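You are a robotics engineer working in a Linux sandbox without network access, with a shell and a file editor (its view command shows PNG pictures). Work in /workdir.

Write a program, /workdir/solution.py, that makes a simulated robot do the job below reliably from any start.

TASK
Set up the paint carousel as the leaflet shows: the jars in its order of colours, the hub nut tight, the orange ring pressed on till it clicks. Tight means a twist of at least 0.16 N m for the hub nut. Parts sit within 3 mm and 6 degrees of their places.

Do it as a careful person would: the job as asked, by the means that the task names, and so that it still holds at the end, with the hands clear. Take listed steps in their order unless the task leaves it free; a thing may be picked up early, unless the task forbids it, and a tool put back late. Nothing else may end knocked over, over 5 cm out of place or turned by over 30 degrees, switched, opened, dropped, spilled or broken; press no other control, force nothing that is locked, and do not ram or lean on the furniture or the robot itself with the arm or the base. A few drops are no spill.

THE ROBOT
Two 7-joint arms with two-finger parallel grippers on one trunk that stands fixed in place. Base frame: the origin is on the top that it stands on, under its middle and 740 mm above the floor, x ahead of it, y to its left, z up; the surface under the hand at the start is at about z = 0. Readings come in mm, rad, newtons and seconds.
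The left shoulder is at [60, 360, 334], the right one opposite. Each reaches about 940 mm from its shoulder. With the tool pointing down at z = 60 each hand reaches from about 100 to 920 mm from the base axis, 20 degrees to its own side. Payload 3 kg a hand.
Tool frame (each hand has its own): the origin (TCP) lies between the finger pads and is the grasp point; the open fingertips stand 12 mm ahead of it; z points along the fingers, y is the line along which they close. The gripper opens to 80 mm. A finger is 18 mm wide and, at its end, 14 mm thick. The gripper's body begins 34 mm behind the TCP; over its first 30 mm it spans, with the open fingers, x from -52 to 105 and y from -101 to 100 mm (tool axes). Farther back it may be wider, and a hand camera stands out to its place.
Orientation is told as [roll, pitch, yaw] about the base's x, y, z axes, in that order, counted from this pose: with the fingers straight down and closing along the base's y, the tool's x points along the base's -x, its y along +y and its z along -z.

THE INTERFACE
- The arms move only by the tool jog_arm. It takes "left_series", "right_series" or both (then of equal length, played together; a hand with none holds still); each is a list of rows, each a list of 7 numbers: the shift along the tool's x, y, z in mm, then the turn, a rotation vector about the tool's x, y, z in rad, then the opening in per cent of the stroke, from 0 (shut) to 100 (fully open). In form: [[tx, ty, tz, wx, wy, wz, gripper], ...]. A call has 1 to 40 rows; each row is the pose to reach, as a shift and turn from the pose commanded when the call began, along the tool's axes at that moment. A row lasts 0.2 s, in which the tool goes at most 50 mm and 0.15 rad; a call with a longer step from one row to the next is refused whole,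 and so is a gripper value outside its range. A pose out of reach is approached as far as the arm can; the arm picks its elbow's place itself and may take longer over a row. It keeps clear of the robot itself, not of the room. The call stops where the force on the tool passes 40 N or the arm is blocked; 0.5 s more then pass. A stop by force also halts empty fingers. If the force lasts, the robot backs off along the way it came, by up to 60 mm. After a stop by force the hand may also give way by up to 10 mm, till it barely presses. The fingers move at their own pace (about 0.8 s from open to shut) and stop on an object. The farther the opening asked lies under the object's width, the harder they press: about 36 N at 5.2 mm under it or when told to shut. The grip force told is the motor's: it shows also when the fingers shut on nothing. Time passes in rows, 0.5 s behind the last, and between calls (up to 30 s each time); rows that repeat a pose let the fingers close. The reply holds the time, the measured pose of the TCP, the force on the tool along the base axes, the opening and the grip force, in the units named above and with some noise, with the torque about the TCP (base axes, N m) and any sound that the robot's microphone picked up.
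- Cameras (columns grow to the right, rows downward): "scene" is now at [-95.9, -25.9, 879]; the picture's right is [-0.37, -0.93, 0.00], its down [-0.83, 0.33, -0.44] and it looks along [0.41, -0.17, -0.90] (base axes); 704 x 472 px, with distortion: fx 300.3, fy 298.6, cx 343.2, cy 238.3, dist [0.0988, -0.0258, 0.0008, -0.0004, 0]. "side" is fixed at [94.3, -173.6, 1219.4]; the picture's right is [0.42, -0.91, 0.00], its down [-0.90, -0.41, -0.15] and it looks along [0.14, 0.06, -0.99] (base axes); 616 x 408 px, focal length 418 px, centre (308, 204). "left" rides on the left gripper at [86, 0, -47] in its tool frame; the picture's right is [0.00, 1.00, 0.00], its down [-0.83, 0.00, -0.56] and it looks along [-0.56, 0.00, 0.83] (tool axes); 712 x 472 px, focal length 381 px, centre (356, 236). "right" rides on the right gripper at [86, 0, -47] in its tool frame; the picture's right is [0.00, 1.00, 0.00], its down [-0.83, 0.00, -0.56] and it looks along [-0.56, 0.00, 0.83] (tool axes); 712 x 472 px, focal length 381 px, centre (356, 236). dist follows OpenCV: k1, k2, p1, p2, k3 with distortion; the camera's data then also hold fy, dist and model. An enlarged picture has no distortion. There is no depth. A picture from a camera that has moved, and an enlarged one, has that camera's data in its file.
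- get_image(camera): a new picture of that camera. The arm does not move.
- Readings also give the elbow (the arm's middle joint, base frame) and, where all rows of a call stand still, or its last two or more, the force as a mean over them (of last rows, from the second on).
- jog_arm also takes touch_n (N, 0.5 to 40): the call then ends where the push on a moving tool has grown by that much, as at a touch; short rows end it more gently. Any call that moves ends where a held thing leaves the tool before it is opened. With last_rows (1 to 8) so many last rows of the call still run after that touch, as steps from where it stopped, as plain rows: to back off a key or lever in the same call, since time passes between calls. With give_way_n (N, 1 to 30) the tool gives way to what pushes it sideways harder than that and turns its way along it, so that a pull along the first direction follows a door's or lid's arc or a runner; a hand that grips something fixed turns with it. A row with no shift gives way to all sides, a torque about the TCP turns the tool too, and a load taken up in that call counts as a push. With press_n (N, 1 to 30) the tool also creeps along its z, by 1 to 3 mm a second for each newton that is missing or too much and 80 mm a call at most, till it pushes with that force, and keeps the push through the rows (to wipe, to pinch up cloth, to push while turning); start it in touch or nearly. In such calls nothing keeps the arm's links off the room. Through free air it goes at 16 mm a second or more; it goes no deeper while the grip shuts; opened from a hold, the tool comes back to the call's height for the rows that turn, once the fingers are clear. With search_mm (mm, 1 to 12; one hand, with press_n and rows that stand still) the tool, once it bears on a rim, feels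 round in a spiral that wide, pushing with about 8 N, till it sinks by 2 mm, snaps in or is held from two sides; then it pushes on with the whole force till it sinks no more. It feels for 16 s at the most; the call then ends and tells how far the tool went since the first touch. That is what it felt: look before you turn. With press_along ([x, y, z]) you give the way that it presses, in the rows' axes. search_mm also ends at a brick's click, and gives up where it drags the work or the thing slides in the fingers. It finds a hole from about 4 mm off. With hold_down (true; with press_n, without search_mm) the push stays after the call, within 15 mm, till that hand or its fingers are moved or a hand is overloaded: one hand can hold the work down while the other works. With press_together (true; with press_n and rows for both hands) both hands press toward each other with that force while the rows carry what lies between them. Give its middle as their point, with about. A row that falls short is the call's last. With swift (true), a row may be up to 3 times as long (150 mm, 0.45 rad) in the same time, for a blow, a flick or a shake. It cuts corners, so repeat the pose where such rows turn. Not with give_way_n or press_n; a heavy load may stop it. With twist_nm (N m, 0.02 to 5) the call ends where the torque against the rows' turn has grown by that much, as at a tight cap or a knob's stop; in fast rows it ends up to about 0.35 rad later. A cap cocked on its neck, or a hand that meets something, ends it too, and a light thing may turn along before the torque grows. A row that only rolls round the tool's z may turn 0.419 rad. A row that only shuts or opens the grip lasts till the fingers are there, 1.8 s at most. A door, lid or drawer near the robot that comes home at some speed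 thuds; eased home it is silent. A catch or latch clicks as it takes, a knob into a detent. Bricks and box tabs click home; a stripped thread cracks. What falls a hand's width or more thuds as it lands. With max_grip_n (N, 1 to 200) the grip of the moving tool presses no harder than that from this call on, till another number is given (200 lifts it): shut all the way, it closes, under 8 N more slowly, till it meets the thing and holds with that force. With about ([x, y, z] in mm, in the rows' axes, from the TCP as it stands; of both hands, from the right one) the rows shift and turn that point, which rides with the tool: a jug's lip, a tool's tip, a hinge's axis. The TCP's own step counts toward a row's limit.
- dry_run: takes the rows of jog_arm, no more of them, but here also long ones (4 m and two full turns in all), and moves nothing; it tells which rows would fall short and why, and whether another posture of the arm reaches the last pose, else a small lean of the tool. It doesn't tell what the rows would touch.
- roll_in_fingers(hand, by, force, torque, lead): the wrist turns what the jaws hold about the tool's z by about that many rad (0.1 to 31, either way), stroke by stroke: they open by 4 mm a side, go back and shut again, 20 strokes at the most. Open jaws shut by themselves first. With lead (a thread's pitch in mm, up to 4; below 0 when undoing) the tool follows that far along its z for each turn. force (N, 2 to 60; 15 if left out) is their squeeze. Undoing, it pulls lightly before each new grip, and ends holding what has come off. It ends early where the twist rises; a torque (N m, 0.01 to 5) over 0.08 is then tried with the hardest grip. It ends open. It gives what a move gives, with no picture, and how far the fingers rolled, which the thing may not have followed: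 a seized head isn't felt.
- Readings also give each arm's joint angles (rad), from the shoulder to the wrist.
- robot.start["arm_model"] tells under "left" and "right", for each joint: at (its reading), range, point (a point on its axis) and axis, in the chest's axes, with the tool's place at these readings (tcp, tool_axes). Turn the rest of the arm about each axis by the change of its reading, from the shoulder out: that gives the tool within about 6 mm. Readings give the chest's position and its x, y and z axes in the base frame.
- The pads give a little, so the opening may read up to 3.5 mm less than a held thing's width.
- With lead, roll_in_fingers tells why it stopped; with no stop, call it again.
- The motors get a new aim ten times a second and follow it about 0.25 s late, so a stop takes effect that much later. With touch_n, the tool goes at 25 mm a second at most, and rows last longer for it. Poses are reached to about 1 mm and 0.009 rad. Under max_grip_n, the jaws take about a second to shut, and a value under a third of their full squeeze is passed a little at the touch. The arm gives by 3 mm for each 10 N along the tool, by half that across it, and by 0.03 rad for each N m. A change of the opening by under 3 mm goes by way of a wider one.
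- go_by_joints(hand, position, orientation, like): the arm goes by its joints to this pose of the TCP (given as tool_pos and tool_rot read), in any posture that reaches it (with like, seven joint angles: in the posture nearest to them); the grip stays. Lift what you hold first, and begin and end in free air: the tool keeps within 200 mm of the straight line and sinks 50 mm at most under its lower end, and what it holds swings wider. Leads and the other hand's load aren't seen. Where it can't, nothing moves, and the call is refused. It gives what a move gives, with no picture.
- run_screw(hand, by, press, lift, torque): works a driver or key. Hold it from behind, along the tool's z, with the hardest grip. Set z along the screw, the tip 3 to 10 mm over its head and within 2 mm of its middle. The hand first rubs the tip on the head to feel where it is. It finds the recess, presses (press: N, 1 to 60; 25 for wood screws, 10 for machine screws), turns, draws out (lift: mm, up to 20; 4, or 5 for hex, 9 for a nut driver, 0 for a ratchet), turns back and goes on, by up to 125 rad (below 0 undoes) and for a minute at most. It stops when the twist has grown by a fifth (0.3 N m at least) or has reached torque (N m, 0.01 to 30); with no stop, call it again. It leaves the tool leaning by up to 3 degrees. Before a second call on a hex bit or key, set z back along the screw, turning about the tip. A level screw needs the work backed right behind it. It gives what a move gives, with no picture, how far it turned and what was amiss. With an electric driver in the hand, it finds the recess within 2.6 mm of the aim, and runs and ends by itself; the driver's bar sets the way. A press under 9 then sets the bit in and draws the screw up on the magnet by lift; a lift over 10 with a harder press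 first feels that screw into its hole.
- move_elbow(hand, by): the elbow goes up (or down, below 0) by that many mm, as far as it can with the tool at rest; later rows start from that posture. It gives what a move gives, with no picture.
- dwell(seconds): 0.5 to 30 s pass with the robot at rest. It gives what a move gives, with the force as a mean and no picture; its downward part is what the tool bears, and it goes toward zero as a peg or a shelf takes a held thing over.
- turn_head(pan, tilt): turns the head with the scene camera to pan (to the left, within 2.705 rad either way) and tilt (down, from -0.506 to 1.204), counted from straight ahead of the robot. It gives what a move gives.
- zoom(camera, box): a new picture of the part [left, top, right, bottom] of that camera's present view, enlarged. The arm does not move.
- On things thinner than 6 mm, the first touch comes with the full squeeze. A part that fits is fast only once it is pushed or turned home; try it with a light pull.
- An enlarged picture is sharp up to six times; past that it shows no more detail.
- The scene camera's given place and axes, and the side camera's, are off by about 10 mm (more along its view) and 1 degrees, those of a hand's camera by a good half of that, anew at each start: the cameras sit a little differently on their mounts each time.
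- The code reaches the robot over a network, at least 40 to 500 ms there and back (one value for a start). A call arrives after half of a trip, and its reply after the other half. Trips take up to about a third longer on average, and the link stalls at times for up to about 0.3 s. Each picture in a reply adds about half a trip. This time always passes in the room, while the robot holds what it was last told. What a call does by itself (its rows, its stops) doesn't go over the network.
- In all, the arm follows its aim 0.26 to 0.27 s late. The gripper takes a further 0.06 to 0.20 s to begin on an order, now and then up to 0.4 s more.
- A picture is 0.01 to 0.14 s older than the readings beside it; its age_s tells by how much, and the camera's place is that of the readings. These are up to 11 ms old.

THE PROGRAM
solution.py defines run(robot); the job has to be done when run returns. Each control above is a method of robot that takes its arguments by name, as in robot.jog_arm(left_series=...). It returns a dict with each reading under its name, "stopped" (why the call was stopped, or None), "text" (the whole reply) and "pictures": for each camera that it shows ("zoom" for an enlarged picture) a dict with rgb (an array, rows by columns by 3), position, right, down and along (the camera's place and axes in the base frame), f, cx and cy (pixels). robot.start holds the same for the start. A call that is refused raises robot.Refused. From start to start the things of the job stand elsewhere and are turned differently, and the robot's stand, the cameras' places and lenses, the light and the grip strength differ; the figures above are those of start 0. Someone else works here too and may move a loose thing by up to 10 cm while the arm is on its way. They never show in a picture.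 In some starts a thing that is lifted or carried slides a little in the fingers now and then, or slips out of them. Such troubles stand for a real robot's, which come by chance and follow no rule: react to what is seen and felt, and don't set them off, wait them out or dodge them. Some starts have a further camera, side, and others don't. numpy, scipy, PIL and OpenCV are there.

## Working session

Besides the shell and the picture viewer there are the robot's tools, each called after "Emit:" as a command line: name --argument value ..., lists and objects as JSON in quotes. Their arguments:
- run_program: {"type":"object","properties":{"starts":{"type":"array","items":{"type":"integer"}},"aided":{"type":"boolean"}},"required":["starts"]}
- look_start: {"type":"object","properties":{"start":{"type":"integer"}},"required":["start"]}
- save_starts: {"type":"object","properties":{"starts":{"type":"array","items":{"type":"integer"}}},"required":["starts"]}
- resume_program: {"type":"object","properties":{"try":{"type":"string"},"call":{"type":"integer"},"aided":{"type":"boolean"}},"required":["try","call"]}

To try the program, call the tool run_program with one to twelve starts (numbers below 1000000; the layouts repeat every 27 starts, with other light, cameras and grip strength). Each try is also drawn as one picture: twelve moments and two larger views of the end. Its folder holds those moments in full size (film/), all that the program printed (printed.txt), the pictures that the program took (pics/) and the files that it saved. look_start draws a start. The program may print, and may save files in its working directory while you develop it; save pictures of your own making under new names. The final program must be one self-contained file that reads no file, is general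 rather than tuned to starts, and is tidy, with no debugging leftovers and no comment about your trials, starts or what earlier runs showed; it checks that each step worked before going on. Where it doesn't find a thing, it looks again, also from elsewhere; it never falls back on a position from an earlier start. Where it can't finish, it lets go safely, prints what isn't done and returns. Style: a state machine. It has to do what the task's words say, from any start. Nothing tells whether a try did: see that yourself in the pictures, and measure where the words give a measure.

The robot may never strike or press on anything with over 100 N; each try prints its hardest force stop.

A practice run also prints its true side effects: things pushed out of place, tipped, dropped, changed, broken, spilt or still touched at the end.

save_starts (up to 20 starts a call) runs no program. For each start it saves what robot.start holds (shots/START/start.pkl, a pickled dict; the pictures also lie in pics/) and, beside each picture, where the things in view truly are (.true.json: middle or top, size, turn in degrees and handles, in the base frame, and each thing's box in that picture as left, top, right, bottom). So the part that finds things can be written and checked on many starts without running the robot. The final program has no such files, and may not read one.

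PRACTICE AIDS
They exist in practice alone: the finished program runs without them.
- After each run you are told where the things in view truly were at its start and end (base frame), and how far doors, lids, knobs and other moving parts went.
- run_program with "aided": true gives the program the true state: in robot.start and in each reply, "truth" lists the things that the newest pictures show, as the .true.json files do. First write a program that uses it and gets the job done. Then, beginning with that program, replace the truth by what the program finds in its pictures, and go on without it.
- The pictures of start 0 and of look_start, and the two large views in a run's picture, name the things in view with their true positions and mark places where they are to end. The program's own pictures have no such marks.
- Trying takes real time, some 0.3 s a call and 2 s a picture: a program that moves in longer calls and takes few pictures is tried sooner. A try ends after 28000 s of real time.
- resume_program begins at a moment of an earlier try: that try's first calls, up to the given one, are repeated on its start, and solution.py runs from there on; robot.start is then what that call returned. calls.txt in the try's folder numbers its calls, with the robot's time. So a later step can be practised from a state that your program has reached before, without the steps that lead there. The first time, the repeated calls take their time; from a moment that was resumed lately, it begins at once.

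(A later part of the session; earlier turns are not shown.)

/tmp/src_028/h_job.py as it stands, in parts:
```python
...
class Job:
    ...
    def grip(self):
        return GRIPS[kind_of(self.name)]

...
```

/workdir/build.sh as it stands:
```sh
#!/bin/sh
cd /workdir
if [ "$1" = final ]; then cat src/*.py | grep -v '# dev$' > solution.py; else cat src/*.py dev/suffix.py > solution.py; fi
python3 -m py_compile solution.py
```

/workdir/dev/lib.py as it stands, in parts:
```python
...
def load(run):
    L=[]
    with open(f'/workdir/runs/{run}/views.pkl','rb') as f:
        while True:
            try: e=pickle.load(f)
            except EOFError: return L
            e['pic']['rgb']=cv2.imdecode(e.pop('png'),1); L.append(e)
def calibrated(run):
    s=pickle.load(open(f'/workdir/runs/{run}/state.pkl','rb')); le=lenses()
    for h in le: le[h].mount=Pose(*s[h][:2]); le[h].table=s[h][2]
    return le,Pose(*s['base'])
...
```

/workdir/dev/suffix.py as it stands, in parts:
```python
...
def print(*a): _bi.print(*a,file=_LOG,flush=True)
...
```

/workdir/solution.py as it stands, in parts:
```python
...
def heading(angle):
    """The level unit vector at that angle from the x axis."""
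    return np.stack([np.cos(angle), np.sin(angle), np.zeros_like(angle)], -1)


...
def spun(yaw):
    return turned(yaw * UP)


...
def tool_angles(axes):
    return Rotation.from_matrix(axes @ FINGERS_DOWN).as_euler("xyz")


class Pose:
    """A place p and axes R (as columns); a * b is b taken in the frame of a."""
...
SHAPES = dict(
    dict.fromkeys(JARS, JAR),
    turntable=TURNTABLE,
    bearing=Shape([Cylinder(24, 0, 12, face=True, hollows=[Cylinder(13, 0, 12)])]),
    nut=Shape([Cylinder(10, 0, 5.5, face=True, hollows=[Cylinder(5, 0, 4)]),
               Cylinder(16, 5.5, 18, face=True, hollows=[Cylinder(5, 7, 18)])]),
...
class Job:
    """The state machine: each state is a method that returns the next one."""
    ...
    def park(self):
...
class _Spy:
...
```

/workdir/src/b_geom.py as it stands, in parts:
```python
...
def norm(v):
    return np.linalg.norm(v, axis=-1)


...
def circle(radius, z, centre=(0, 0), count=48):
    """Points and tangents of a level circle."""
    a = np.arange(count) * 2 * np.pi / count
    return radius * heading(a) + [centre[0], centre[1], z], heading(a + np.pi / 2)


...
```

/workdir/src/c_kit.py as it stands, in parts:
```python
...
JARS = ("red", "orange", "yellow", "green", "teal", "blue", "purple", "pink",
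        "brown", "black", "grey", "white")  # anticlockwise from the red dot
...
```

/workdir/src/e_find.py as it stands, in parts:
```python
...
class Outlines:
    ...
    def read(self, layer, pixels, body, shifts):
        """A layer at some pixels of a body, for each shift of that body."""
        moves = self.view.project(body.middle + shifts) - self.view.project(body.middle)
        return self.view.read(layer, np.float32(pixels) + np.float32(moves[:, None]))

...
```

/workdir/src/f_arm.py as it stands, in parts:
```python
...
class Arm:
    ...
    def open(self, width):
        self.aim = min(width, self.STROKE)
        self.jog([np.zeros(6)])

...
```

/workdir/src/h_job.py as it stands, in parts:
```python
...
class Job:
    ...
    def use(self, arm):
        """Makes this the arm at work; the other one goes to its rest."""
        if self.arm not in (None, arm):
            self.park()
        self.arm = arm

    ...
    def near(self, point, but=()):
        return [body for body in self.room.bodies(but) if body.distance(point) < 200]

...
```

Emit:
run_program --starts '[91,93,94,89]' --aided true

```text
start 91: the program ran to its end; ended at 1301 s after 734 calls; force stops 0; side effects: none; picture: runs/033_start91/film.png
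truly, at the start (base frame, mm): thrust bearing middle [171.0, -214.0, 6.0], turned -98.0 degrees; turntable middle [336.0, -563.0, 16.0], turned 117.0 degrees; red paint jar middle [62.0, 233.0, 21.0], turned 91.0 degrees; orange paint jar middle [172.0, -143.0, 21.0], turned -145.0 degrees; yellow paint jar middle [421.0, -233.0, 21.0], turned 80.0 degrees; green paint jar middle [319.0, -5.0, 21.0], turned -179.0 degrees; teal paint jar middle [112.0, -133.0, 21.0], turned -5.0 degrees; blue paint jar middle [528.0, -26.0, 21.0], turned -50.0 degrees; purple paint jar middle [261.0, 202.0, 21.0], turned -165.0 degrees; pink paint jar middle [57.0, -75.0, 21.0], turned 3.0 degrees; brown paint jar middle [485.0, 202.0, 21.0], turned 173.0 degrees; black paint jar middle [186.0, 117.0, 21.0], turned 36.0 degrees; grey paint jar middle [489.0, 311.0, 21.0], turned -146.0 degrees; white paint jar middle [171.0, -53.0, 21.0], turned 127.0 degrees; rinse cup middle [373.0, 160.0, 28.0], turned 95.0 degrees; brush scrubber middle [438.0, -129.0, 24.0], turned -151.0 degrees
truly, at the end (base frame, mm): thrust bearing middle [320.0, -160.0, 51.0], turned -83.0 degrees; turntable middle [320.0, -160.0, 73.0], turned -89.0 degrees; red paint jar middle [232.0, -161.0, 83.0], turned 152.0 degrees; orange paint jar middle [244.0, -205.0, 83.0], turned 169.0 degrees; yellow paint jar middle [277.0, -236.0, 83.0], turned 110.0 degrees; green paint jar middle [321.0, -247.0, 83.0], turned 91.0 degrees; teal paint jar middle [365.0, -235.0, 83.0], turned 40.0 degrees; blue paint jar middle [397.0, -202.0, 83.0], turned -94.0 degrees; purple paint jar middle [408.0, -158.0, 83.0], turned 152.0 degrees; pink paint jar middle [395.0, -115.0, 83.0], turned 123.0 degrees; brown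 paint jar middle [362.0, -83.0, 83.0], turned 144.0 degrees; black paint jar middle [318.0, -71.0, 83.0], turned 66.0 degrees; grey paint jar middle [276.0, -84.0, 83.0], turned 110.0 degrees; white paint jar middle [243.0, -117.0, 83.0], turned 68.0 degrees; rinse cup middle [285.0, -335.0, 33.0], turned -57.0 degrees; brush scrubber middle [286.0, -336.0, 33.0], turned 44.0 degrees
left: [] {}

start 93: the program ran to its end; ended at 1369 s after 788 calls; force stops 0; side effects: none; picture: runs/033_start93/film.png
truly, at the start (base frame, mm): thrust bearing middle [523.0, -125.0, 6.0], turned -142.0 degrees; turntable middle [357.0, -424.0, 16.0], turned 51.0 degrees; red paint jar middle [320.0, 290.0, 21.0], turned 77.0 degrees; orange paint jar middle [566.0, 28.0, 21.0], turned -11.0 degrees; yellow paint jar middle [382.0, 101.0, 21.0], turned 89.0 degrees; green paint jar middle [488.0, 378.0, 21.0], turned 39.0 degrees; teal paint jar middle [476.0, 218.0, 21.0], turned 148.0 degrees; blue paint jar middle [402.0, 331.0, 21.0], turned -66.0 degrees; purple paint jar middle [330.0, 416.0, 21.0], turned 77.0 degrees; pink paint jar middle [186.0, 235.0, 21.0], turned -57.0 degrees; brown paint jar middle [261.0, 322.0, 21.0], turned 162.0 degrees; black paint jar middle [236.0, 17.0, 21.0], turned -93.0 degrees; grey paint jar middle [135.0, 45.0, 21.0], turned -162.0 degrees; white paint jar middle [570.0, 143.0, 21.0], turned -177.0 degrees; rinse cup middle [557.0, 284.0, 28.0], turned 35.0 degrees; brush scrubber middle [364.0, 200.0, 24.0], turned -97.0 degrees
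truly, at the end (base frame, mm): thrust bearing middle [370.0, -11.0, 51.0], turned -166.0 degrees; turntable middle [369.0, -10.0, 73.0], turned -90.0 degrees; red paint jar middle [281.0, -10.0, 83.0], turned 62.0 degrees; orange paint jar middle [294.0, -53.0, 83.0], turned 124.0 degrees; yellow paint jar middle [325.0, -85.0, 83.0], turned 120.0 degrees; green paint jar middle [368.0, -98.0, 83.0], turned 39.0 degrees; teal paint jar middle [413.0, -86.0, 83.0], turned 88.0 degrees; blue paint jar middle [445.0, -55.0, 83.0], turned -141.0 degrees; purple paint jar middle [457.0, -10.0, 83.0], turned 17.0 degrees; pink paint jar middle [445.0, 33.0, 83.0], turned -87.0 degrees; brown paint jar middle [413.0, 65.0, 83.0], turned 178.0 degrees; black paint jar middle [369.0, 79.0, 83.0], turned -49.0 degrees; grey paint jar middle [325.0, 67.0, 83.0], turned 152.0 degrees; white paint jar middle [293.0, 35.0, 83.0], turned 92.0 degrees; rinse cup middle [335.0, -184.0, 33.0], turned -67.0 degrees; brush scrubber middle [333.0, -186.0, 33.0], turned -125.0 degrees
left: [] {'bearing': 1}

start 94: the program ran to its end; ended at 1329 s after 833 calls; force stops 0; side effects: none; picture: runs/033_start94/film.png
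truly, at the start (base frame, mm): thrust bearing middle [176.0, -67.0, 6.0], turned 2.0 degrees; turntable middle [341.0, -301.0, 16.0], turned -145.0 degrees; red paint jar middle [245.0, 412.0, 21.0], turned 171.0 degrees; yellow paint jar middle [178.0, -2.0, 21.0], turned 123.0 degrees; green paint jar middle [509.0, 193.0, 21.0], turned -86.0 degrees; teal paint jar middle [72.0, 59.0, 21.0], turned -105.0 degrees; blue paint jar middle [105.0, -62.0, 21.0], turned 123.0 degrees; purple paint jar middle [316.0, 188.0, 21.0], turned 69.0 degrees; pink paint jar middle [374.0, 332.0, 21.0], turned -2.0 degrees; brown paint jar middle [467.0, 251.0, 21.0], turned -172.0 degrees; black paint jar middle [292.0, 292.0, 21.0], turned -30.0 degrees; grey paint jar middle [466.0, -62.0, 21.0], turned 155.0 degrees; white paint jar middle [373.0, 265.0, 21.0], turned -12.0 degrees; rinse cup middle [341.0, 532.0, 28.0], turned -49.0 degrees; brush scrubber middle [206.0, 175.0, 24.0], turned -177.0 degrees; blotting block middle [470.0, 29.0, 13.0], turned 21.0 degrees
truly, at the end (base frame, mm): thrust bearing middle [320.0, 40.0, 51.0], turned 31.0 degrees; turntable middle [320.0, 40.0, 73.0], turned -89.0 degrees; red paint jar middle [232.0, 38.0, 83.0], turned 52.0 degrees; orange paint jar middle [244.0, -5.0, 83.0], turned -142.0 degrees; yellow paint jar middle [277.0, -36.0, 83.0], turned 79.0 degrees; green paint jar middle [322.0, -48.0, 83.0], turned -86.0 degrees; teal paint jar middle [366.0, -35.0, 83.0], turned -119.0 degrees; blue paint jar middle [397.0, -2.0, 83.0], turned 80.0 degrees; purple paint jar middle [408.0, 41.0, 83.0], turned 55.0 degrees; pink paint jar middle [395.0, 85.0, 83.0], turned 30.0 degrees; brown paint jar middle [362.0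, 117.0, 83.0], turned -171.0 degrees; black paint jar middle [318.0, 128.0, 83.0], turned 16.0 degrees; grey paint jar middle [274.0, 115.0, 83.0], turned -159.0 degrees; white paint jar middle [243.0, 83.0, 83.0], turned -71.0 degrees; rinse cup middle [285.0, -135.0, 33.0], turned 86.0 degrees; brush scrubber middle [285.0, -135.0, 33.0], turned -88.0 degrees
left: [] {'orange': 1}

start 89: the program ran to its end; ended at 898 s after 566 calls; force stops 0; side effects: none; picture: runs/033_start89/film.png
truly, at the start (base frame, mm): thrust bearing middle [41.0, -98.0, 6.0], turned 2.0 degrees; turntable middle [283.0, -536.0, 16.0], turned -76.0 degrees; red paint jar middle [427.0, -139.0, 21.0], turned 129.0 degrees; orange paint jar middle [249.0, 298.0, 21.0], turned -59.0 degrees; yellow paint jar middle [35.0, 223.0, 21.0], turned 145.0 degrees; green paint jar middle [455.0, 143.0, 21.0], turned -25.0 degrees; teal paint jar middle [288.0, 47.0, 21.0], turned -116.0 degrees; blue paint jar middle [433.0, -43.0, 21.0], turned -81.0 degrees; purple paint jar middle [31.0, 87.0, 21.0], turned -169.0 degrees; pink paint jar middle [405.0, 74.0, 21.0], turned 20.0 degrees; brown paint jar middle [259.0, 195.0, 21.0], turned 9.0 degrees; black paint jar middle [149.0, 67.0, 21.0], turned 153.0 degrees; grey paint jar middle [369.0, 185.0, 21.0], turned -62.0 degrees; white paint jar middle [219.0, -2.0, 21.0], turned -68.0 degrees; rinse cup middle [134.0, -154.0, 28.0], turned -114.0 degrees; brush scrubber middle [482.0, 321.0, 24.0], turned -159.0 degrees
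truly, at the end (base frame, mm): thrust bearing middle [320.0, -160.0, 51.0], turned 91.0 degrees; turntable middle [320.0, -160.0, 73.0], turned -91.0 degrees; red paint jar middle [500.0, 220.0, 21.0], turned -141.0 degrees; orange paint jar middle [249.0, 298.0, 21.0], turned -59.0 degrees; yellow paint jar middle [419.0, 400.0, 21.0], turned -95.0 degrees; green paint jar middle [455.0, 143.0, 21.0], turned -25.0 degrees; teal paint jar middle [288.0, 47.0, 21.0], turned -116.0 degrees; blue paint jar middle [433.0, -43.0, 21.0], turned -81.0 degrees; purple paint jar middle [31.0, 87.0, 21.0], turned -169.0 degrees; pink paint jar middle [405.0, 74.0, 21.0], turned 20.0 degrees; brown paint jar middle [259.0, 195.0, 21.0], turned 9.0 degrees; black paint jar middle [149.0, 67.0, 21.0], turned 153.0 degrees; grey paint jar middle [369.0, 185.0, 21.0], turned -62.0 degrees; white paint jar middle [219.0, -2.0, 21.0], turned -68.0 degrees; rinse cup middle [499.0, 60.0, 28.0], turned -114.0 degrees; brush scrubber middle [482.0, 321.0, 24.0], turned -159.0 degrees
left: ['nut', 'red', 'orange', 'yellow', 'green', 'teal', 'blue', 'purple', 'pink', 'brown', 'black', 'grey', 'white', 'sponge', 'cup', 'scrubber', 'ring'] {'turntable': 1, 'nut': 13}
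```

```bash
cd /workdir; cat dev/fl.sh; dev/fl.sh 033_start89 7000
```

```text
#!/bin/sh
# flow of a run
grep -n -E '^[A-Za-z]' runs/$1/log.txt | grep -v -E ':(APPROACH|GRASP|CARRY|ALIGN|SEAT|RELEASE|VERIFY|CHOOSE|RECOVER|SET_DOWN|WAKE|SURVEY|CALIB|LOCATE|THREAD|TIGHTEN)' | awk -F: '{printf "%s:%s | ", $1,substr($2$3,1,60)}' | sed -E 's/ real [0-9]+//g; s/PLAN /P /g' | cut -c1-${2:-2500}; echo
35:P bearing | 69:P red | 101:P yellow | 155:P sponge | 187:P turntable | 202:turntable the right arm fell short of its aim | 205:SEARCH turntable | 215:P turntable | 251:P nut | 253:P nut | 270:MAKE_ROOM nut | 272:P cup | 307:P nut | 310:P nut | 329:MAKE_ROOM nut | 331:nut no arm can get at it | 334:SEARCH nut | 356:P nut | 359:P nut | 378:MAKE_ROOM nut | 380:nut no arm can get at it | 383:SEARCH nut | 403:P nut | 406:P nut | 425:MAKE_ROOM nut | 427:nut no arm can get at it | 430:SEARCH nut | 450:P nut | 453:P nut | 472:MAKE_ROOM nut | 474:nut no arm can get at it | 477:SEARCH nut | 497:P nut | 500:P nut | 519:MAKE_ROOM nut | 521:nut no arm can get at it | 524:SEARCH nut | 544:P nut | 547:P nut | 566:MAKE_ROOM nut | 568:nut no arm can get at it | 571:SEARCH nut | 591:P nut | 594:P nut | 613:MAKE_ROOM nut | 615:nut no arm can get at it | 618:SEARCH nut | 638:P nut | 641:P nut | 660:MAKE_ROOM nut | 662:nut no arm can get at it | 665:SEARCH nut | 685:P nut | 688:P nut | 707:MAKE_ROOM nut | 709:nut no arm can get at it | 712:SEARCH nut | 733:P nut | 736:P nut | 755:MAKE_ROOM nut | 757:nut no arm can get at it | 760:SEARCH nut | 780:P nut | 782:P nut | 799:MAKE_ROOM nut | 801:nut no arm can get at it | 804:SEARCH nut | 824:P nut | 827:P nut | 846:MAKE_ROOM nut | 848:nut no arm can get at it | 851:SEARCH nut | 871:P nut | 873:P nut | 890:MAKE_ROOM nut | 892:nut no arm can get at it |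 895:SEARCH nut | 916:P nut | 919:nut no arm can take it to its place | 920:FINISH nut | 924:Not done nut, red, orange, yellow, green, teal, blue, purple | 925:END calls 563 dry 200 | 
```

```bash
cd /workdir && sed -n '187,204p;251,360p' runs/033_start89/log.txt | cut -c1-260
```

```text
PLAN turntable real 284
   offers 0.0  [('right', 64, 24, 8.3)]
    148 274.6 jog l 5  [580.8, 381.6, 187.3] [0.0, -0.009, -0.52] F [-0.5, 0.8, 0.2] Mz -0.01 o 61.7 q3 -0.351
    149 279.9 go_ l 0  [300.5, 779.8, 410.0] [-0.002, -0.005, 1.047] F [0.8, -0.2, -0.4] Mz 0.01 o 61.7 q3 1.061
    dry 1 fall short: row 1 (row 1: the arm would meet the robot's body; short by 266.0 mm and 0.593 rad; another posture of the arm reaches the last pose)
    153 284.7 go_ r 0  [282.6, -536.2, 184.8] [-0.002, -0.001, 0.772] F [0.3, 0.3, -0.3] Mz 0.03 o 79.9 q3 -0.675
    dry 2 fall short: row 2 (row 2: the arm would meet the robot's body; short by 54.0 mm and 0.0 rad; another posture of the arm reaches the last pose)
    156 286.9 go_ r 0  [353.9, -591.8, 185.0] [0.002, 0.005, 0.77] F [0.7, 0.1, 0.3] Mz 0.0 o 79.9 q3 -0.03
APPROACH turntable real 293
    159 289.7 jog r 5  [283.7, -535.1, 83.1] [-0.001, -0.002, 0.77] F [-0.1, -0.8, -0.3] Mz 0.04 o 63.9 q3 -1.211
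    pic 26 right ('TRUE', [283.0, -536.0, 16.0], -76.0, 0, 'in tool', [1.3, -0.1, 67.1])
   recognise turntable [ 283.55 -535.66    0.  ] [0.63 0.23 0.  ] 0.001 q 0.66 n 446 None False
GRASP turntable real 295
    161 291.1 jog r 5 {'touch_n': 4} [283.7, -535.1, 77.2] [-0.001, -0.004, 0.77] F [0.1, -0.3, -0.3] Mz -0.01 o 63.9 q3 -1.265 right hand out of reach, approached as far as the arm can: row 2 (row 2: the arm would meet the robot's body; short by 9.0 mm and 
  TROUBLE the right arm fell short of its aim
turntable: the right arm fell short of its aim
RECOVER turntable real 296
    162 292.0 jog r 1  [283.7, -535.2, 77.2] [-0.001, -0.002, 0.77] F [-0.4, -0.5, 0.0] Mz 0.0 o 63.9 q3 -1.264
PLAN nut real 348
   offers 0.0  []
PLAN nut real 348
   offers 0.0 aside []
   offers 0.3 aside []
   offers -0.15 aside []
   offers 0.6 aside []
   offers -0.3 aside []
   offers 0.9 aside []
   offers -0.48 aside []
   offers 1.1 aside []
   offers 0.0 aside []
   offers 0.3 aside []
   offers -0.15 aside []
   offers 0.6 aside []
   offers -0.3 aside []
   offers 0.9 aside []
   offers -0.48 aside []
   offers 1.1 aside []
MAKE_ROOM nut real 358
   offers 0.0 aside [('left', 56, 1, 9.6)]
PLAN cup real 360
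   offers 0.0 aside [('left', 76, 24, 4.8), ('right', 76, 24, 10.3)]
    199 360.6 jog r 3  [319.6, -159.3, 187.5] [-0.045, -0.032, 0.248] F [1.5, 0.8, 0.3] Mz 0.01 o 53.6 q3 1.292
    200 364.6 go_ r 0  [300.7, -780.0, 410.2] [0.0, 0.002, -1.05] F [-0.1, 0.5, 0.1] Mz -0.01 o 53.6 q3 1.068
    dry 1 fall short: row 1 (row 1: the arm would meet the robot's body; short by 665.0 mm and 1.03 rad; another posture of the arm reaches the last pose)
    dry 1 fall short: row 1 (row 1: the arm would meet the robot's body; short by 532.0 mm and 0.855 rad; another posture of the arm reaches the last pose)
    204 372.1 go_ l 0  [134.6, -153.8, 184.2] [0.003, 0.003, -0.523] F [-0.1, 0.3, -0.2] Mz 0.01 o 61.7 q3 -0.038
APPROACH cup real 372
    207 373.7 jog l 3  [135.2, -153.6, 109.5] [-0.004, -0.005, -0.524] F [0.5, 1.2, 0.0] Mz 0.02 o 75.8 q3 -0.024
    pic 33 left ('TRUE', [134.0, -154.0, 28.0], -114.0, 0, 'in tool', [1.2, -0.6, 81.5])
   recognise cup [ 134.82 -153.94    0.  ] [-0.04 -0.27  0.  ] 0.000 q 0.89 n 125 [-0.78 -0.85  0.31] 0.59199774
GRASP cup real 373
    209 376.2 jog l 5 {'touch_n': 4} [135.1, -154.2, 75.4] [0.002, 0.002, -0.525] F [0.4, -0.4, 0.1] Mz 0.0 o 75.8 q3 -0.042
    210 377.9 jog l 5 {'touch_n': 4} [134.8, -154.0, 58.7] [0.002, 0.002, -0.525] F [0.1, 1.7, -0.1] Mz -0.04 o 75.8 q3 -0.037
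    211 380.2 jog l 8 {'touch_n': 4} [135.0, -154.2, 46.5] [0.002, 0.002, -0.525] F [-0.5, 0.7, -0.6] Mz -0.01 o 75.8 q3 -0.033
    212 382.6 jog l 2 {'max_grip_n': 18} [135.0, -153.8, 46.4] [-0.007, 0.0, -0.524] F [0.7, -0.2, 0.2] Mz -0.01 o 52.8 q3 -0.028
    pic 34 left ('TRUE', [135.0, -154.0, 28.0], -114.0, 0, 'in tool', [-0.1, -0.0, 18.4])
   held [ 0.09 -0.   46.4 ] seen [ 1.06  0.   45.72] (0.8, 60)
CARRY cup real 377
    214 384.6 jog l 5  [134.2, -153.4, 108.9] [0.002, 0.002, -0.524] F [-0.1, 0.5, 0.4] Mz 0.01 o 52.8 q3 -0.037
    215 389.6 jog l 22  [499.6, 61.3, 107.4] [0.0, -0.002, -0.519] F [0.2, 0.5, -0.9] Mz -0.01 o 52.8 q3 -0.309
ALIGN cup real 382
    pic 35 left ('TRUE', [499.0, 62.0, 89.0], -114.0, 0, 'in tool', [0.9, 0.3, 18.4])
   slid 0.73 0.75 0.78 0.73 0.61
SET_DOWN cup real 383
    217 392.2 jog l 5 {'touch_n': 4} [499.8, 60.5, 75.7] [0.0, -0.002, -0.527] F [0.7, -0.9, 0.3] Mz -0.01 o 52.8 q3 -0.302
    218 393.9 jog l 5 {'touch_n': 4} [499.6, 59.3, 57.8] [0.0, 0.0, -0.527] F [-0.8, 0.0, -1.1] Mz -0.02 o 52.8 q3 -0.278
    219 396.1 jog l 8 {'touch_n': 4} [499.8, 59.7, 46.6] [0.0, 0.0, -0.518] F [0.1, -0.1, 0.3] Mz -0.01 o 52.8 q3 -0.264 stopped in row 8 (left hand): the force on the tool changed by as much as was asked; the commanded pose now lies on the row's line
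RELEASE cup real 387
    220 397.4 jog l 1  [499.8, 59.7, 46.5] [0.0, 0.0, -0.518] F [-0.1, 0.4, 0.5] Mz 0.01 o 65.7 q3 -0.264
    221 399.3 jog l 6  [499.6, 60.5, 109.1] [0.0, 0.0, -0.518] F [1.0, -0.5, -0.1] Mz -0.01 o 65.7 q3 -0.33
VERIFY_ASIDE cup real 388
    pic 36 left ('TRUE', [499.0, 60.0, 28.0], -114.0, 0, 'in tool', [0.3, -0.7, 81.1])
   recognise cup [500.06  60.2    0.  ] [0.06 0.2  0.  ] 0.000 q 0.78 n 125 [-0.66 -0.71  0.27] 1.4293038
CHOOSE cup real 389
PLAN nut real 389
   offers 0.0  [('left', 56, 1, 9.8)]
    dry 1 fall short: row 1 (row 1: the arm would meet the robot's body; short by 18.0 mm and 0.035 rad; no clear posture reaches the last pose from here; it does with the tool turned by [-0.244, -0.07, 0.0] rad about the base axes)
PLAN nut real 391
   offers 0.0 aside [('left', 56, 1, 9.6)]
    dry 1 fall short: row 1 (row 1: the arm would meet the robot's body; short by 18.0 mm and 0.035 rad; no clear posture reaches the last pose from here; it does with the tool turned by [-0.244, -0.07, 0.0] rad about the base axes)
   offers 0.3 aside []
   offers -0.15 aside []
   offers 0.6 aside []
   offers -0.3 aside []
   offers 0.9 aside []
   offers -0.48 aside []
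   offers 1.1 aside []
   offers 0.0 aside [('left', 40, 1, 9.6)]
    dry 1 fall short: row 1 (row 1: the arm would meet the robot's body; short by 18.0 mm and 0.035 rad; no clear posture reaches the last pose from here; it does with the tool turned by [-0.244, -0.07, 0.0] rad about the base axes)
   offers 0.3 aside []
   offers -0.15 aside []
   offers 0.6 aside []
   offers -0.3 aside []
   offers 0.9 aside []
   offers -0.48 aside []
   offers 1.1 aside []
MAKE_ROOM nut real 399
  TROUBLE no arm can get at it
nut: no arm can get at it
RECOVER nut real 399
    226 407.7 jog l 1  [499.6, 60.5, 108.9] [0.0, 0.0, -0.518] F [-0.7, 0.2, 0.8] Mz 0.0 o 65.7 q3 -0.328
SEARCH nut real 400
    229 409.8 jog l 4  [498.2, 59.0, 186.3] [0.0, -0.002, -0.518] F [0.3, 0.7, 0.3] Mz 0.03 o 65.7 q3 -0.372
    230 412.6 go_ l 0  [264.2, -37.5, 244.9] [0.003, -0.295, -2.098] F [-0.2, 0.3, -0.1] Mz 0.02 o 65.7 q3 -0.361
    231 413.8 jog l 1  [263.9, -37.5, 244.8] [0.002, -0.295, -2.096] F [-0.1, 0.2, 0.6] Mz 0.0 o 79.9 q3 -0.36
    pic 37 left
    234 417.0 go_ l 0  [376.7, -231.6, 244.9] [0.0, -0.299, -3.14] F [0.0, 0.0, 0.5] Mz -0.05 o 79.9 q3 0.089
    pic 38 left
   recognise nut [ 318.35 -161.2    89.  ] [-1.87 -1.32  0.  ] 0.000 q 0.23 n 177 [-0.23 -0.12  0.21] 4.0863566
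   parts {'purple': [30.0, 89.0], 'black': [148.0, 69.0], 'white': [220.0, -2.0], 'nut': [152.0, -232.0]}
    237 422.5 go_ l 0  [202.1, -202.6, 172.8] [0.0, 0.002, -2.618] F [0.1, 0.3, 0.7] Mz 0.01 o 79.9 q3 0.042
    pic 39 left
    pic 40 left
    242 424.7 jog l 3  [201.2, -203.2, 184.7] [-0.002, 0.0, -2.62] F [-0.2, -0.2, -0.1] Mz 0.0 o 79.9 q3 0.047
    243 427.8 go_ l 0  [123.0, -181.7, 172.8] [0.0, 0.0, -1.047] F [-0.2, -0.1, 0.3] Mz 0.01 o 79.9 q3 -0.051
    pic 41 left
    pic 42 left
    248 430.2 jog l 3  [123.7, -182.6, 184.7] [0.0, 0.0, -1.047] F [-0.2, -0.5, -0.3] Mz -0.03 o 79.9 q3 -0.049
    249 434.9 go_ l 0  [295.2, -314.1, 198.0] [0.002, -0.296, 2.62] F [-0.3, 0.0, 0.7] Mz 0.0 o 79.9 q3 0.305
    pic 43 left
    pic 44 left
   examine [ 152. -232.    9.] -> [ 151.6 -232.2    9. ] [0. 0. 1.] q 0.94 n 270 [0.96 0.18] | 0.0:0.94 3.1:0.39 1.6:0.38 1.6:0.36
CHOOSE nut real 428
PLAN nut real 428
   offers 0.0  [('left', 56, 1, 8.6)]
    dry 1 fall short: row 1 (row 1: the arm would meet the robot's body; short by 100.0 mm and 0.995 rad; no clear posture reaches the last pose from here; it does with the tool turned by [-0.209, 0.14, 0.0] rad about the base axes)
PLAN nut real 430
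   offers 0.0 aside [('left', 56, 1, 8.4)]
```

View /workdir/runs/033_start89/film.png

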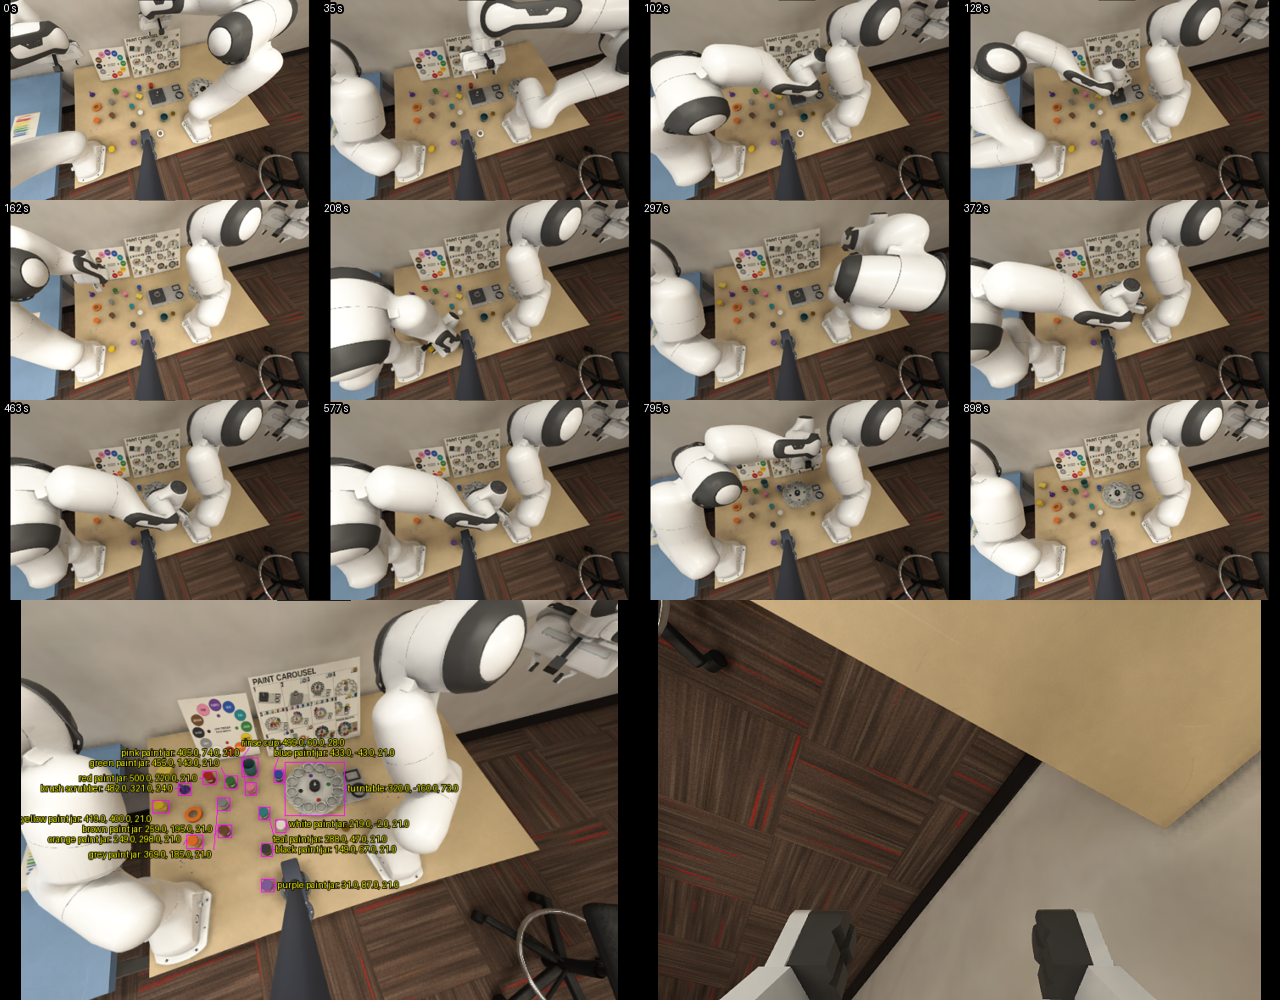

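```bash
cd /workdir && cat dev/lib.py | head -60; ls shots | head -40; ls runs | grep 026
```

```text
import os,sys,glob,pickle,time
os.environ['OMP_NUM_THREADS']='1'; os.environ['OPENBLAS_NUM_THREADS']='1'
for f in sorted(glob.glob('/workdir/src/*.py')): exec(compile(open(f).read(),f,'exec'))
from PIL import Image
np.set_printoptions(precision=2,suppress=True,linewidth=200)
def mkview(e,lens):
    h=e['hand']; r=e['read']; return View(e['pic'],Pose(r[h+'_tool_pos'],tool_axes(*r[h+'_tool_rot'])),r[h+'_opening'],lens[h])
def lenses(): return {'left':Lens(),'right':Lens()}
def draw(v,bodies,k=1,blockers=()):
    im=cv2.resize(np.uint8(v.image),None,fx=k,fy=k,interpolation=cv2.INTER_CUBIC)
    for b in bodies:
        P,_=b.shape.edges(b.pose.local(v.camera.p)); P=b.pose.world(P); P=P[v.shows(P,blockers)] if len(P) else P
        for u in v.project(P): cv2.circle(im,tuple(np.round((u+.5)*k-.5).astype(int)),1,(0,255,0),-1)
    return im
def sheet(ims,cols,name='/workdir/v/a.png',scale=1):
    ims=[cv2.resize(np.uint8(i if i.ndim==3 else np.dstack([i]*3)),None,fx=scale,fy=scale,interpolation=cv2.INTER_AREA) for i in ims]
    h=max(i.shape[0] for i in ims); w=max(i.shape[1] for i in ims); M=np.zeros((h*((len(ims)+cols-1)//cols),w*cols,3),np.uint8)
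    for k,i in enumerate(ims): M[k//cols*h:k//cols*h+i.shape[0],k%cols*w:k%cols*w+i.shape[1]]=i
    Image.fromarray(M).save(name)
def load(run):
    L=[]
    with open(f'/workdir/runs/{run}/views.pkl','rb') as f:
        while True:
            try: e=pickle.load(f)
            except EOFError: return L
            e['pic']['rgb']=cv2.imdecode(e.pop('png'),1); L.append(e)
def calibrated(run):
    s=pickle.load(open(f'/workdir/runs/{run}/state.pkl','rb')); le=lenses()
    for h in le: le[h].mount=Pose(*s[h][:2]); le[h].table=s[h][2]
    return le,Pose(*s['base'])
TN={'thrust bearing':'bearing','rinse cup':'cup','brush scrubber':'scrubber','hub nut':'nut','blotting block':'sponge','splash ring':'ring'}
def truths(e):
    return {TN.get(t['name'],t['name'].split()[0]):t for t in e['truth'] or []}
def tpose(t,n):
    yaw=np.radians(t['yaw'])-(np.pi/2 if n=='turntable' else 0)
    return Pose(np.array(t['centre'])-SHAPES[n].height/2*UP,spun(yaw))
0
1
10
11
12
13
2
3
4
5
6
7
8
9
026_start27
026_start28
026_start29
026_start30
026_start31
026_start32
026_start33
026_start34
026_start35
026_start36
026_start37
026_start38
```

```bash
cd /workdir && cat > /tmp/t40.py <<'E'
exec(open('/workdir/dev/lib.py').read())
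import matplotlib; matplotlib.use('Agg'); import matplotlib.pyplot as plt
fig,ax=plt.subplots(1,2,figsize=(15,7)); near=[]
for s in range(27,39):
    run=f'026_start{s}'; le,base=calibrated(run); P=pickle.load(open(f'runs/{run}/parts.pkl','rb')); P.pop('cards')
    for n,(p,R) in P.items():
        c='r' if n=='turntable' else 'b' if n in JARS else 'g'
        ax[0].plot(-p[1],p[0],c+'.'); ax[1].plot(-(p[1]-base.p[1]),p[0]-base.p[0],c+'.')
        d=min(norm(p[:2]-[60,360]),norm(p[:2]-[60,-360]))
        if d<235 or norm(p[:2])<125: near.append((s%27,n,p[:2].round().tolist(),round(d),round(norm(p[:2])),round(norm((p-base.p)[:2]))))
    ax[0].plot(-base.p[1],base.p[0],'kx')
    for y in (360,0,-360): ax[1].plot(-(y-base.p[1]),(60 if y else 0)-base.p[0],'ko',mfc='none',ms=10)
for y in (360,-360): ax[0].add_patch(plt.Circle((y,60),78,fill=False)); ax[0].add_patch(plt.Circle((y,60),250,fill=False,ls=':'));ax[0].add_patch(plt.Circle((y,60),795,fill=False,ls=':'))
for a in ax: a.set_aspect(1); a.grid()
ax[0].set_xlim(-750,750); ax[0].set_ylim(-100,700)
plt.tight_layout(); plt.savefig('v/a.png',dpi=90)
for x in near: print(*x)
E
python3 /tmp/t40.py
```

```text
Traceback (most recent call last):
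  File "/tmp/t40.py", line 2, in <module>
    import matplotlib; matplotlib.use('Agg'); import matplotlib.pyplot as plt
    ^^^^^^^^^^^^^^^^^
ModuleNotFoundError: No module named 'matplotlib'
```

```bash
cd /workdir && cat > /tmp/t40.py <<'E'
exec(open('/workdir/dev/lib.py').read())
near=[]; A=np.full((450,800,3),255,np.uint8); B=A.copy()
fa=lambda x,y:(int(400-y/2),int(380-x/2)); fb=lambda x,y:(int(400-y/2),int(200-x/2))
for s in range(27,39):
    run=f'026_start{s}'; le,base=calibrated(run); P=pickle.load(open(f'runs/{run}/parts.pkl','rb')); P.pop('cards')
    for n,(p,R) in P.items():
        c=(255,0,0) if n=='turntable' else (0,0,255) if n in JARS else (0,160,0)
        cv2.circle(A,fa(*p[:2]),2,c,-1); cv2.circle(B,fb(*(p-base.p)[:2]),2,c,-1)
        d=min(norm(p[:2]-[60,360]),norm(p[:2]-[60,-360]))
        if d<235 or norm(p[:2])<125: near.append((s%27,n,p[:2].round().tolist(),round(d),round(norm(p[:2])),round(norm((p-base.p)[:2]))))
    cv2.drawMarker(A,fa(*base.p[:2]),(0,0,0),1,8)
    for y in (360,0,-360): cv2.circle(B,fb((60 if y else 0)-base.p[0],y-base.p[1]),6,(0,0,0))
for y in (360,-360):
    for r in (78,250,795): cv2.circle(A,fa(60,y),r//2,(120,120,120))
cv2.circle(B,fb(0,0),56,(0,0,0))
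Image.fromarray(np.vstack([A,B])).save('v/a.png')
for x in near: print(*x)
E
python3 /tmp/t40.py
```

```text
0 bearing [94.0, -160.0] 203 185 226
0 red [86.0, 46.0] 315 98 311
1 grey [99.0, 183.0] 181 208 395
1 cup [150.0, 261.0] 134 301 427
1 scrubber [273.0, 272.0] 230 386 390
2 pink [142.0, 267.0] 124 303 360
2 white [229.0, 242.0] 206 334 291
3 bearing [145.0, -183.0] 197 233 235
3 yellow [217.0, -234.0] 201 320 194
3 pink [110.0, 1.0] 362 110 285
3 sponge [166.0, 212.0] 182 270 386
4 nut [237.0, 235.0] 217 334 193
4 yellow [65.0, 222.0] 138 231 328
4 scrubber [237.0, 443.0] 195 503 376
5 pink [269.0, 334.0] 211 429 461
5 scrubber [200.0, 173.0] 234 265 337
6 yellow [244.0, 290.0] 197 379 425
6 teal [171.0, 225.0] 175 283 395
7 yellow [117.0, 222.0] 149 251 405
7 teal [244.0, 334.0] 186 413 449
7 purple [109.0, -140.0] 226 177 260
8 bearing [40.0, -98.0] 262 106 287
8 nut [151.0, -233.0] 157 278 183
8 orange [248.0, 297.0] 198 387 466
8 yellow [35.0, 223.0] 140 225 479
8 purple [30.0, 86.0] 275 91 382
8 cup [134.0, -155.0] 218 205 186
9 red [84.0, 208.0] 154 224 393
9 green [253.0, 301.0] 202 393 382
9 scrubber [182.0, 168.0] 228 247 298
10 bearing [171.0, -214.0] 183 274 155
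10 red [62.0, 233.0] 127 241 466
10 teal [112.0, -132.0] 233 173 205
10 pink [57.0, -74.0] 286 93 272
11 red [284.0, 318.0] 228 426 148
11 grey [194.0, 259.0] 168 324 183
```

View /workdir/v/a.png

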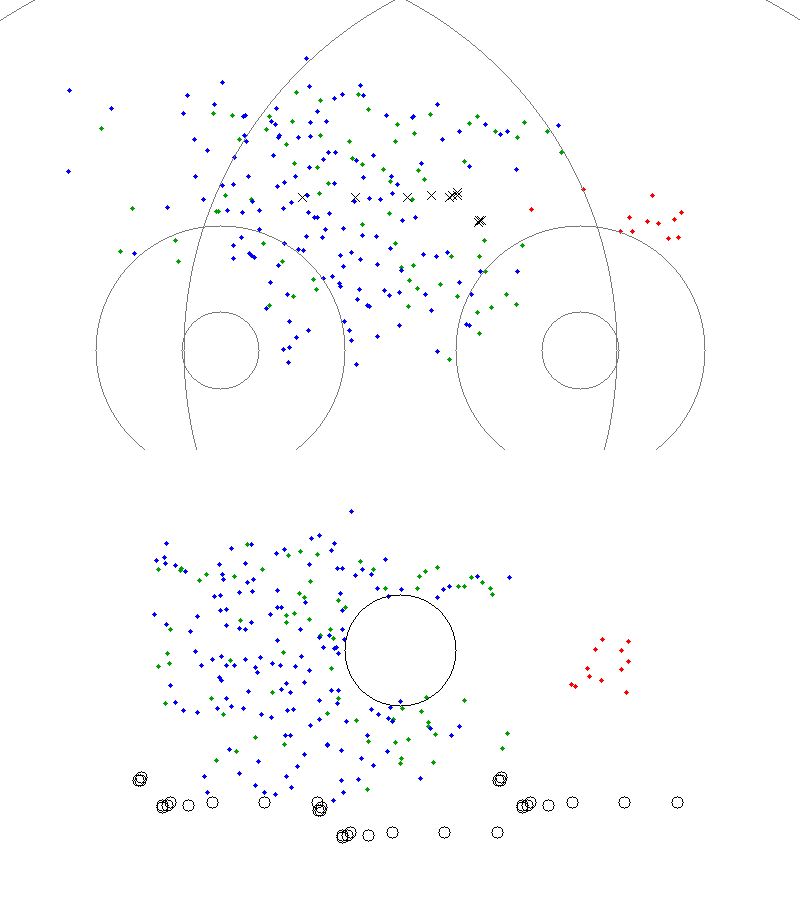

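```bash
cd /workdir && cat > dev/cover.py <<'E'

import os as _os
def run(robot):
    spy=_Spy(robot); j=_JOB[0]=Job(spy); j.tag=''
    st=j.wake
    while st!=j.choose: st=st()
    s=int(_os.getcwd().split('start')[-1]); rng=np.random.default_rng(s); room=j.room
    out=open('cover.txt','w')
    kinds={0:('red','sponge'),1:('nut','ring')}[s%2]; sg=1 if s%2 else -1
    cases=[]
    for n in kinds:
        ex=SHAPES[n].radius-18
        for r in (124,145,170,200,230):
            for a in (-105,-80,-55,-30,-5,20,45):
                p=np.array([60,360*sg,0])+(r+ex*(r<130))*heading(np.radians(a*sg))
                if r<190 and norm(p[:2]-[60,-360*sg])>795: continue
                if r>190 and a<-60: continue
                cases.append((n,p,f'r{r} a{a}'))
        for a in (-75,-40,0,55): cases.append((n,(90+ex)*heading(np.radians(a)),f'mast a{a}'))
    if 'ONLY' in globals(): cases=[c for c in cases if (c[0]+' '+c[2]) in ONLY]
    for n,p,tag in cases:
        room.parts={n:Pose(p,spun(rng.uniform(0,np.pi)))}; room.shunned=[]; j.asides.clear(); j.hemmed_in={}
        for a in j.arms: a.balked=[]
        j.name,j.aside=n,False; st=j.plan; t=_tm.time(); d=spy.dry; print('CASE',n,tag,p)
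        try:
            while st!=j.approach: st=st()
            pick=j.move.ladder[2]
            res='%s %s tilt %.2f open %d'%('aside' if j.aside else 'direct',j.arm.side,tool_angles(pick.R)[1],j.grip.wide)
        except (Trouble,GiveUp) as e: res='FAIL '+str(e)
        _bi.print(n,tag,p[:2].round(),res,'%.0fs %d dry'%(_tm.time()-t,spy.dry-d),file=out,flush=True)
        if _tm.time()-_T0>2400: break
    j.park()
E
./build.sh && cat dev/cover.py >> solution.py
```

```text
(no output)
```

Emit:
run_program --starts '[90,87]' --aided true

```text
start 90: the program ran to its end; ended at 1071 s after 1182 calls; force stops 0; side effects: none; picture: runs/034_start90/film.png
truly, at the start (base frame, mm): thrust bearing middle [496.0, -192.0, 6.0], turned -23.0 degrees; turntable middle [368.0, -505.0, 16.0], turned -159.0 degrees; red paint jar middle [84.0, 208.0, 21.0], turned 163.0 degrees; orange paint jar middle [285.0, 154.0, 21.0], turned 133.0 degrees; yellow paint jar middle [289.0, 74.0, 21.0], turned 111.0 degrees; green paint jar middle [252.0, 302.0, 21.0], turned 21.0 degrees; teal paint jar middle [355.0, 216.0, 21.0], turned -161.0 degrees; blue paint jar middle [363.0, 60.0, 21.0], turned -51.0 degrees; purple paint jar middle [181.0, 81.0, 21.0], turned -64.0 degrees; pink paint jar middle [543.0, 244.0, 21.0], turned 41.0 degrees; brown paint jar middle [357.0, 294.0, 21.0], turned 113.0 degrees; black paint jar middle [476.0, 306.0, 21.0], turned -91.0 degrees; grey paint jar middle [448.0, 52.0, 21.0], turned 151.0 degrees; white paint jar middle [568.0, 72.0, 21.0], turned 101.0 degrees; rinse cup middle [534.0, 372.0, 28.0], turned -9.0 degrees; brush scrubber middle [182.0, 167.0, 24.0], turned 16.0 degrees
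truly, at the end (base frame, mm): thrust bearing middle [496.0, -192.0, 6.0], turned -23.0 degrees; turntable middle [368.0, -505.0, 16.0], turned -159.0 degrees; red paint jar middle [84.0, 208.0, 21.0], turned 163.0 degrees; orange paint jar middle [285.0, 154.0, 21.0], turned 133.0 degrees; yellow paint jar middle [289.0, 74.0, 21.0], turned 111.0 degrees; green paint jar middle [252.0, 302.0, 21.0], turned 21.0 degrees; teal paint jar middle [355.0, 216.0, 21.0], turned -161.0 degrees; blue paint jar middle [363.0, 60.0, 21.0], turned -51.0 degrees; purple paint jar middle [181.0, 81.0, 21.0], turned -64.0 degrees; pink paint jar middle [543.0, 244.0, 21.0], turned 41.0 degrees; brown paint jar middle [357.0, 294.0, 21.0], turned 113.0 degrees; black paint jar middle [476.0, 306.0, 21.0], turned -91.0 degrees; grey paint jar middle [448.0, 52.0, 21.0], turned 151.0 degrees; white paint jar middle [568.0, 72.0, 21.0], turned 101.0 degrees; rinse cup middle [534.0, 372.0, 28.0], turned -9.0 degrees; brush scrubber middle [182.0, 167.0, 24.0], turned 16.0 degrees

start 87: the program ran to its end; ended at 1315 s after 1582 calls; force stops 0; side effects: none; picture: runs/034_start87/film.png
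truly, at the start (base frame, mm): thrust bearing middle [270.0, -246.0, 6.0], turned 52.0 degrees; turntable middle [317.0, -495.0, 16.0], turned -25.0 degrees; red paint jar middle [407.0, 303.0, 21.0], turned 59.0 degrees; orange paint jar middle [255.0, -96.0, 21.0], turned -11.0 degrees; yellow paint jar middle [244.0, 290.0, 21.0], turned -171.0 degrees; green paint jar middle [287.0, 187.0, 21.0], turned 154.0 degrees; teal paint jar middle [172.0, 225.0, 21.0], turned -63.0 degrees; blue paint jar middle [232.0, 45.0, 21.0], turned 20.0 degrees; purple paint jar middle [304.0, 112.0, 21.0], turned 68.0 degrees; pink paint jar middle [497.0, -216.0, 21.0], turned -121.0 degrees; brown paint jar middle [572.0, 115.0, 21.0], turned -124.0 degrees; black paint jar middle [455.0, 129.0, 21.0], turned 102.0 degrees; grey paint jar middle [527.0, 313.0, 21.0], turned 68.0 degrees; white paint jar middle [117.0, 110.0, 21.0], turned 87.0 degrees; rinse cup middle [334.0, 21.0, 28.0], turned 91.0 degrees; brush scrubber middle [336.0, 368.0, 24.0], turned 57.0 degrees
truly, at the end (base frame, mm): thrust bearing middle [270.0, -246.0, 6.0], turned 52.0 degrees; turntable middle [317.0, -495.0, 16.0], turned -25.0 degrees; red paint jar middle [407.0, 303.0, 21.0], turned 59.0 degrees; orange paint jar middle [255.0, -96.0, 21.0], turned -11.0 degrees; yellow paint jar middle [244.0, 290.0, 21.0], turned -171.0 degrees; green paint jar middle [287.0, 187.0, 21.0], turned 154.0 degrees; teal paint jar middle [172.0, 225.0, 21.0], turned -63.0 degrees; blue paint jar middle [232.0, 45.0, 21.0], turned 20.0 degrees; purple paint jar middle [304.0, 112.0, 21.0], turned 68.0 degrees; pink paint jar middle [497.0, -216.0, 21.0], turned -121.0 degrees; brown paint jar middle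 [572.0, 115.0, 21.0], turned -124.0 degrees; black paint jar middle [455.0, 129.0, 21.0], turned 102.0 degrees; grey paint jar middle [527.0, 313.0, 21.0], turned 68.0 degrees; white paint jar middle [117.0, 110.0, 21.0], turned 87.0 degrees; rinse cup middle [334.0, 21.0, 28.0], turned 91.0 degrees; brush scrubber middle [336.0, 368.0, 24.0], turned 57.0 degrees
```

```bash
cd /workdir; ./build.sh; for s in 90 87; do sed -E 's/no arm can get at it//; s/ dry//; s/tilt /t/; s/open /o/' runs/034_start$s/cover.txt | awk '{$4="";$5="";print}' | paste - - | column -t -s$'\t'; done
```

```text
bash: column: command not found
bash: column: command not found
```

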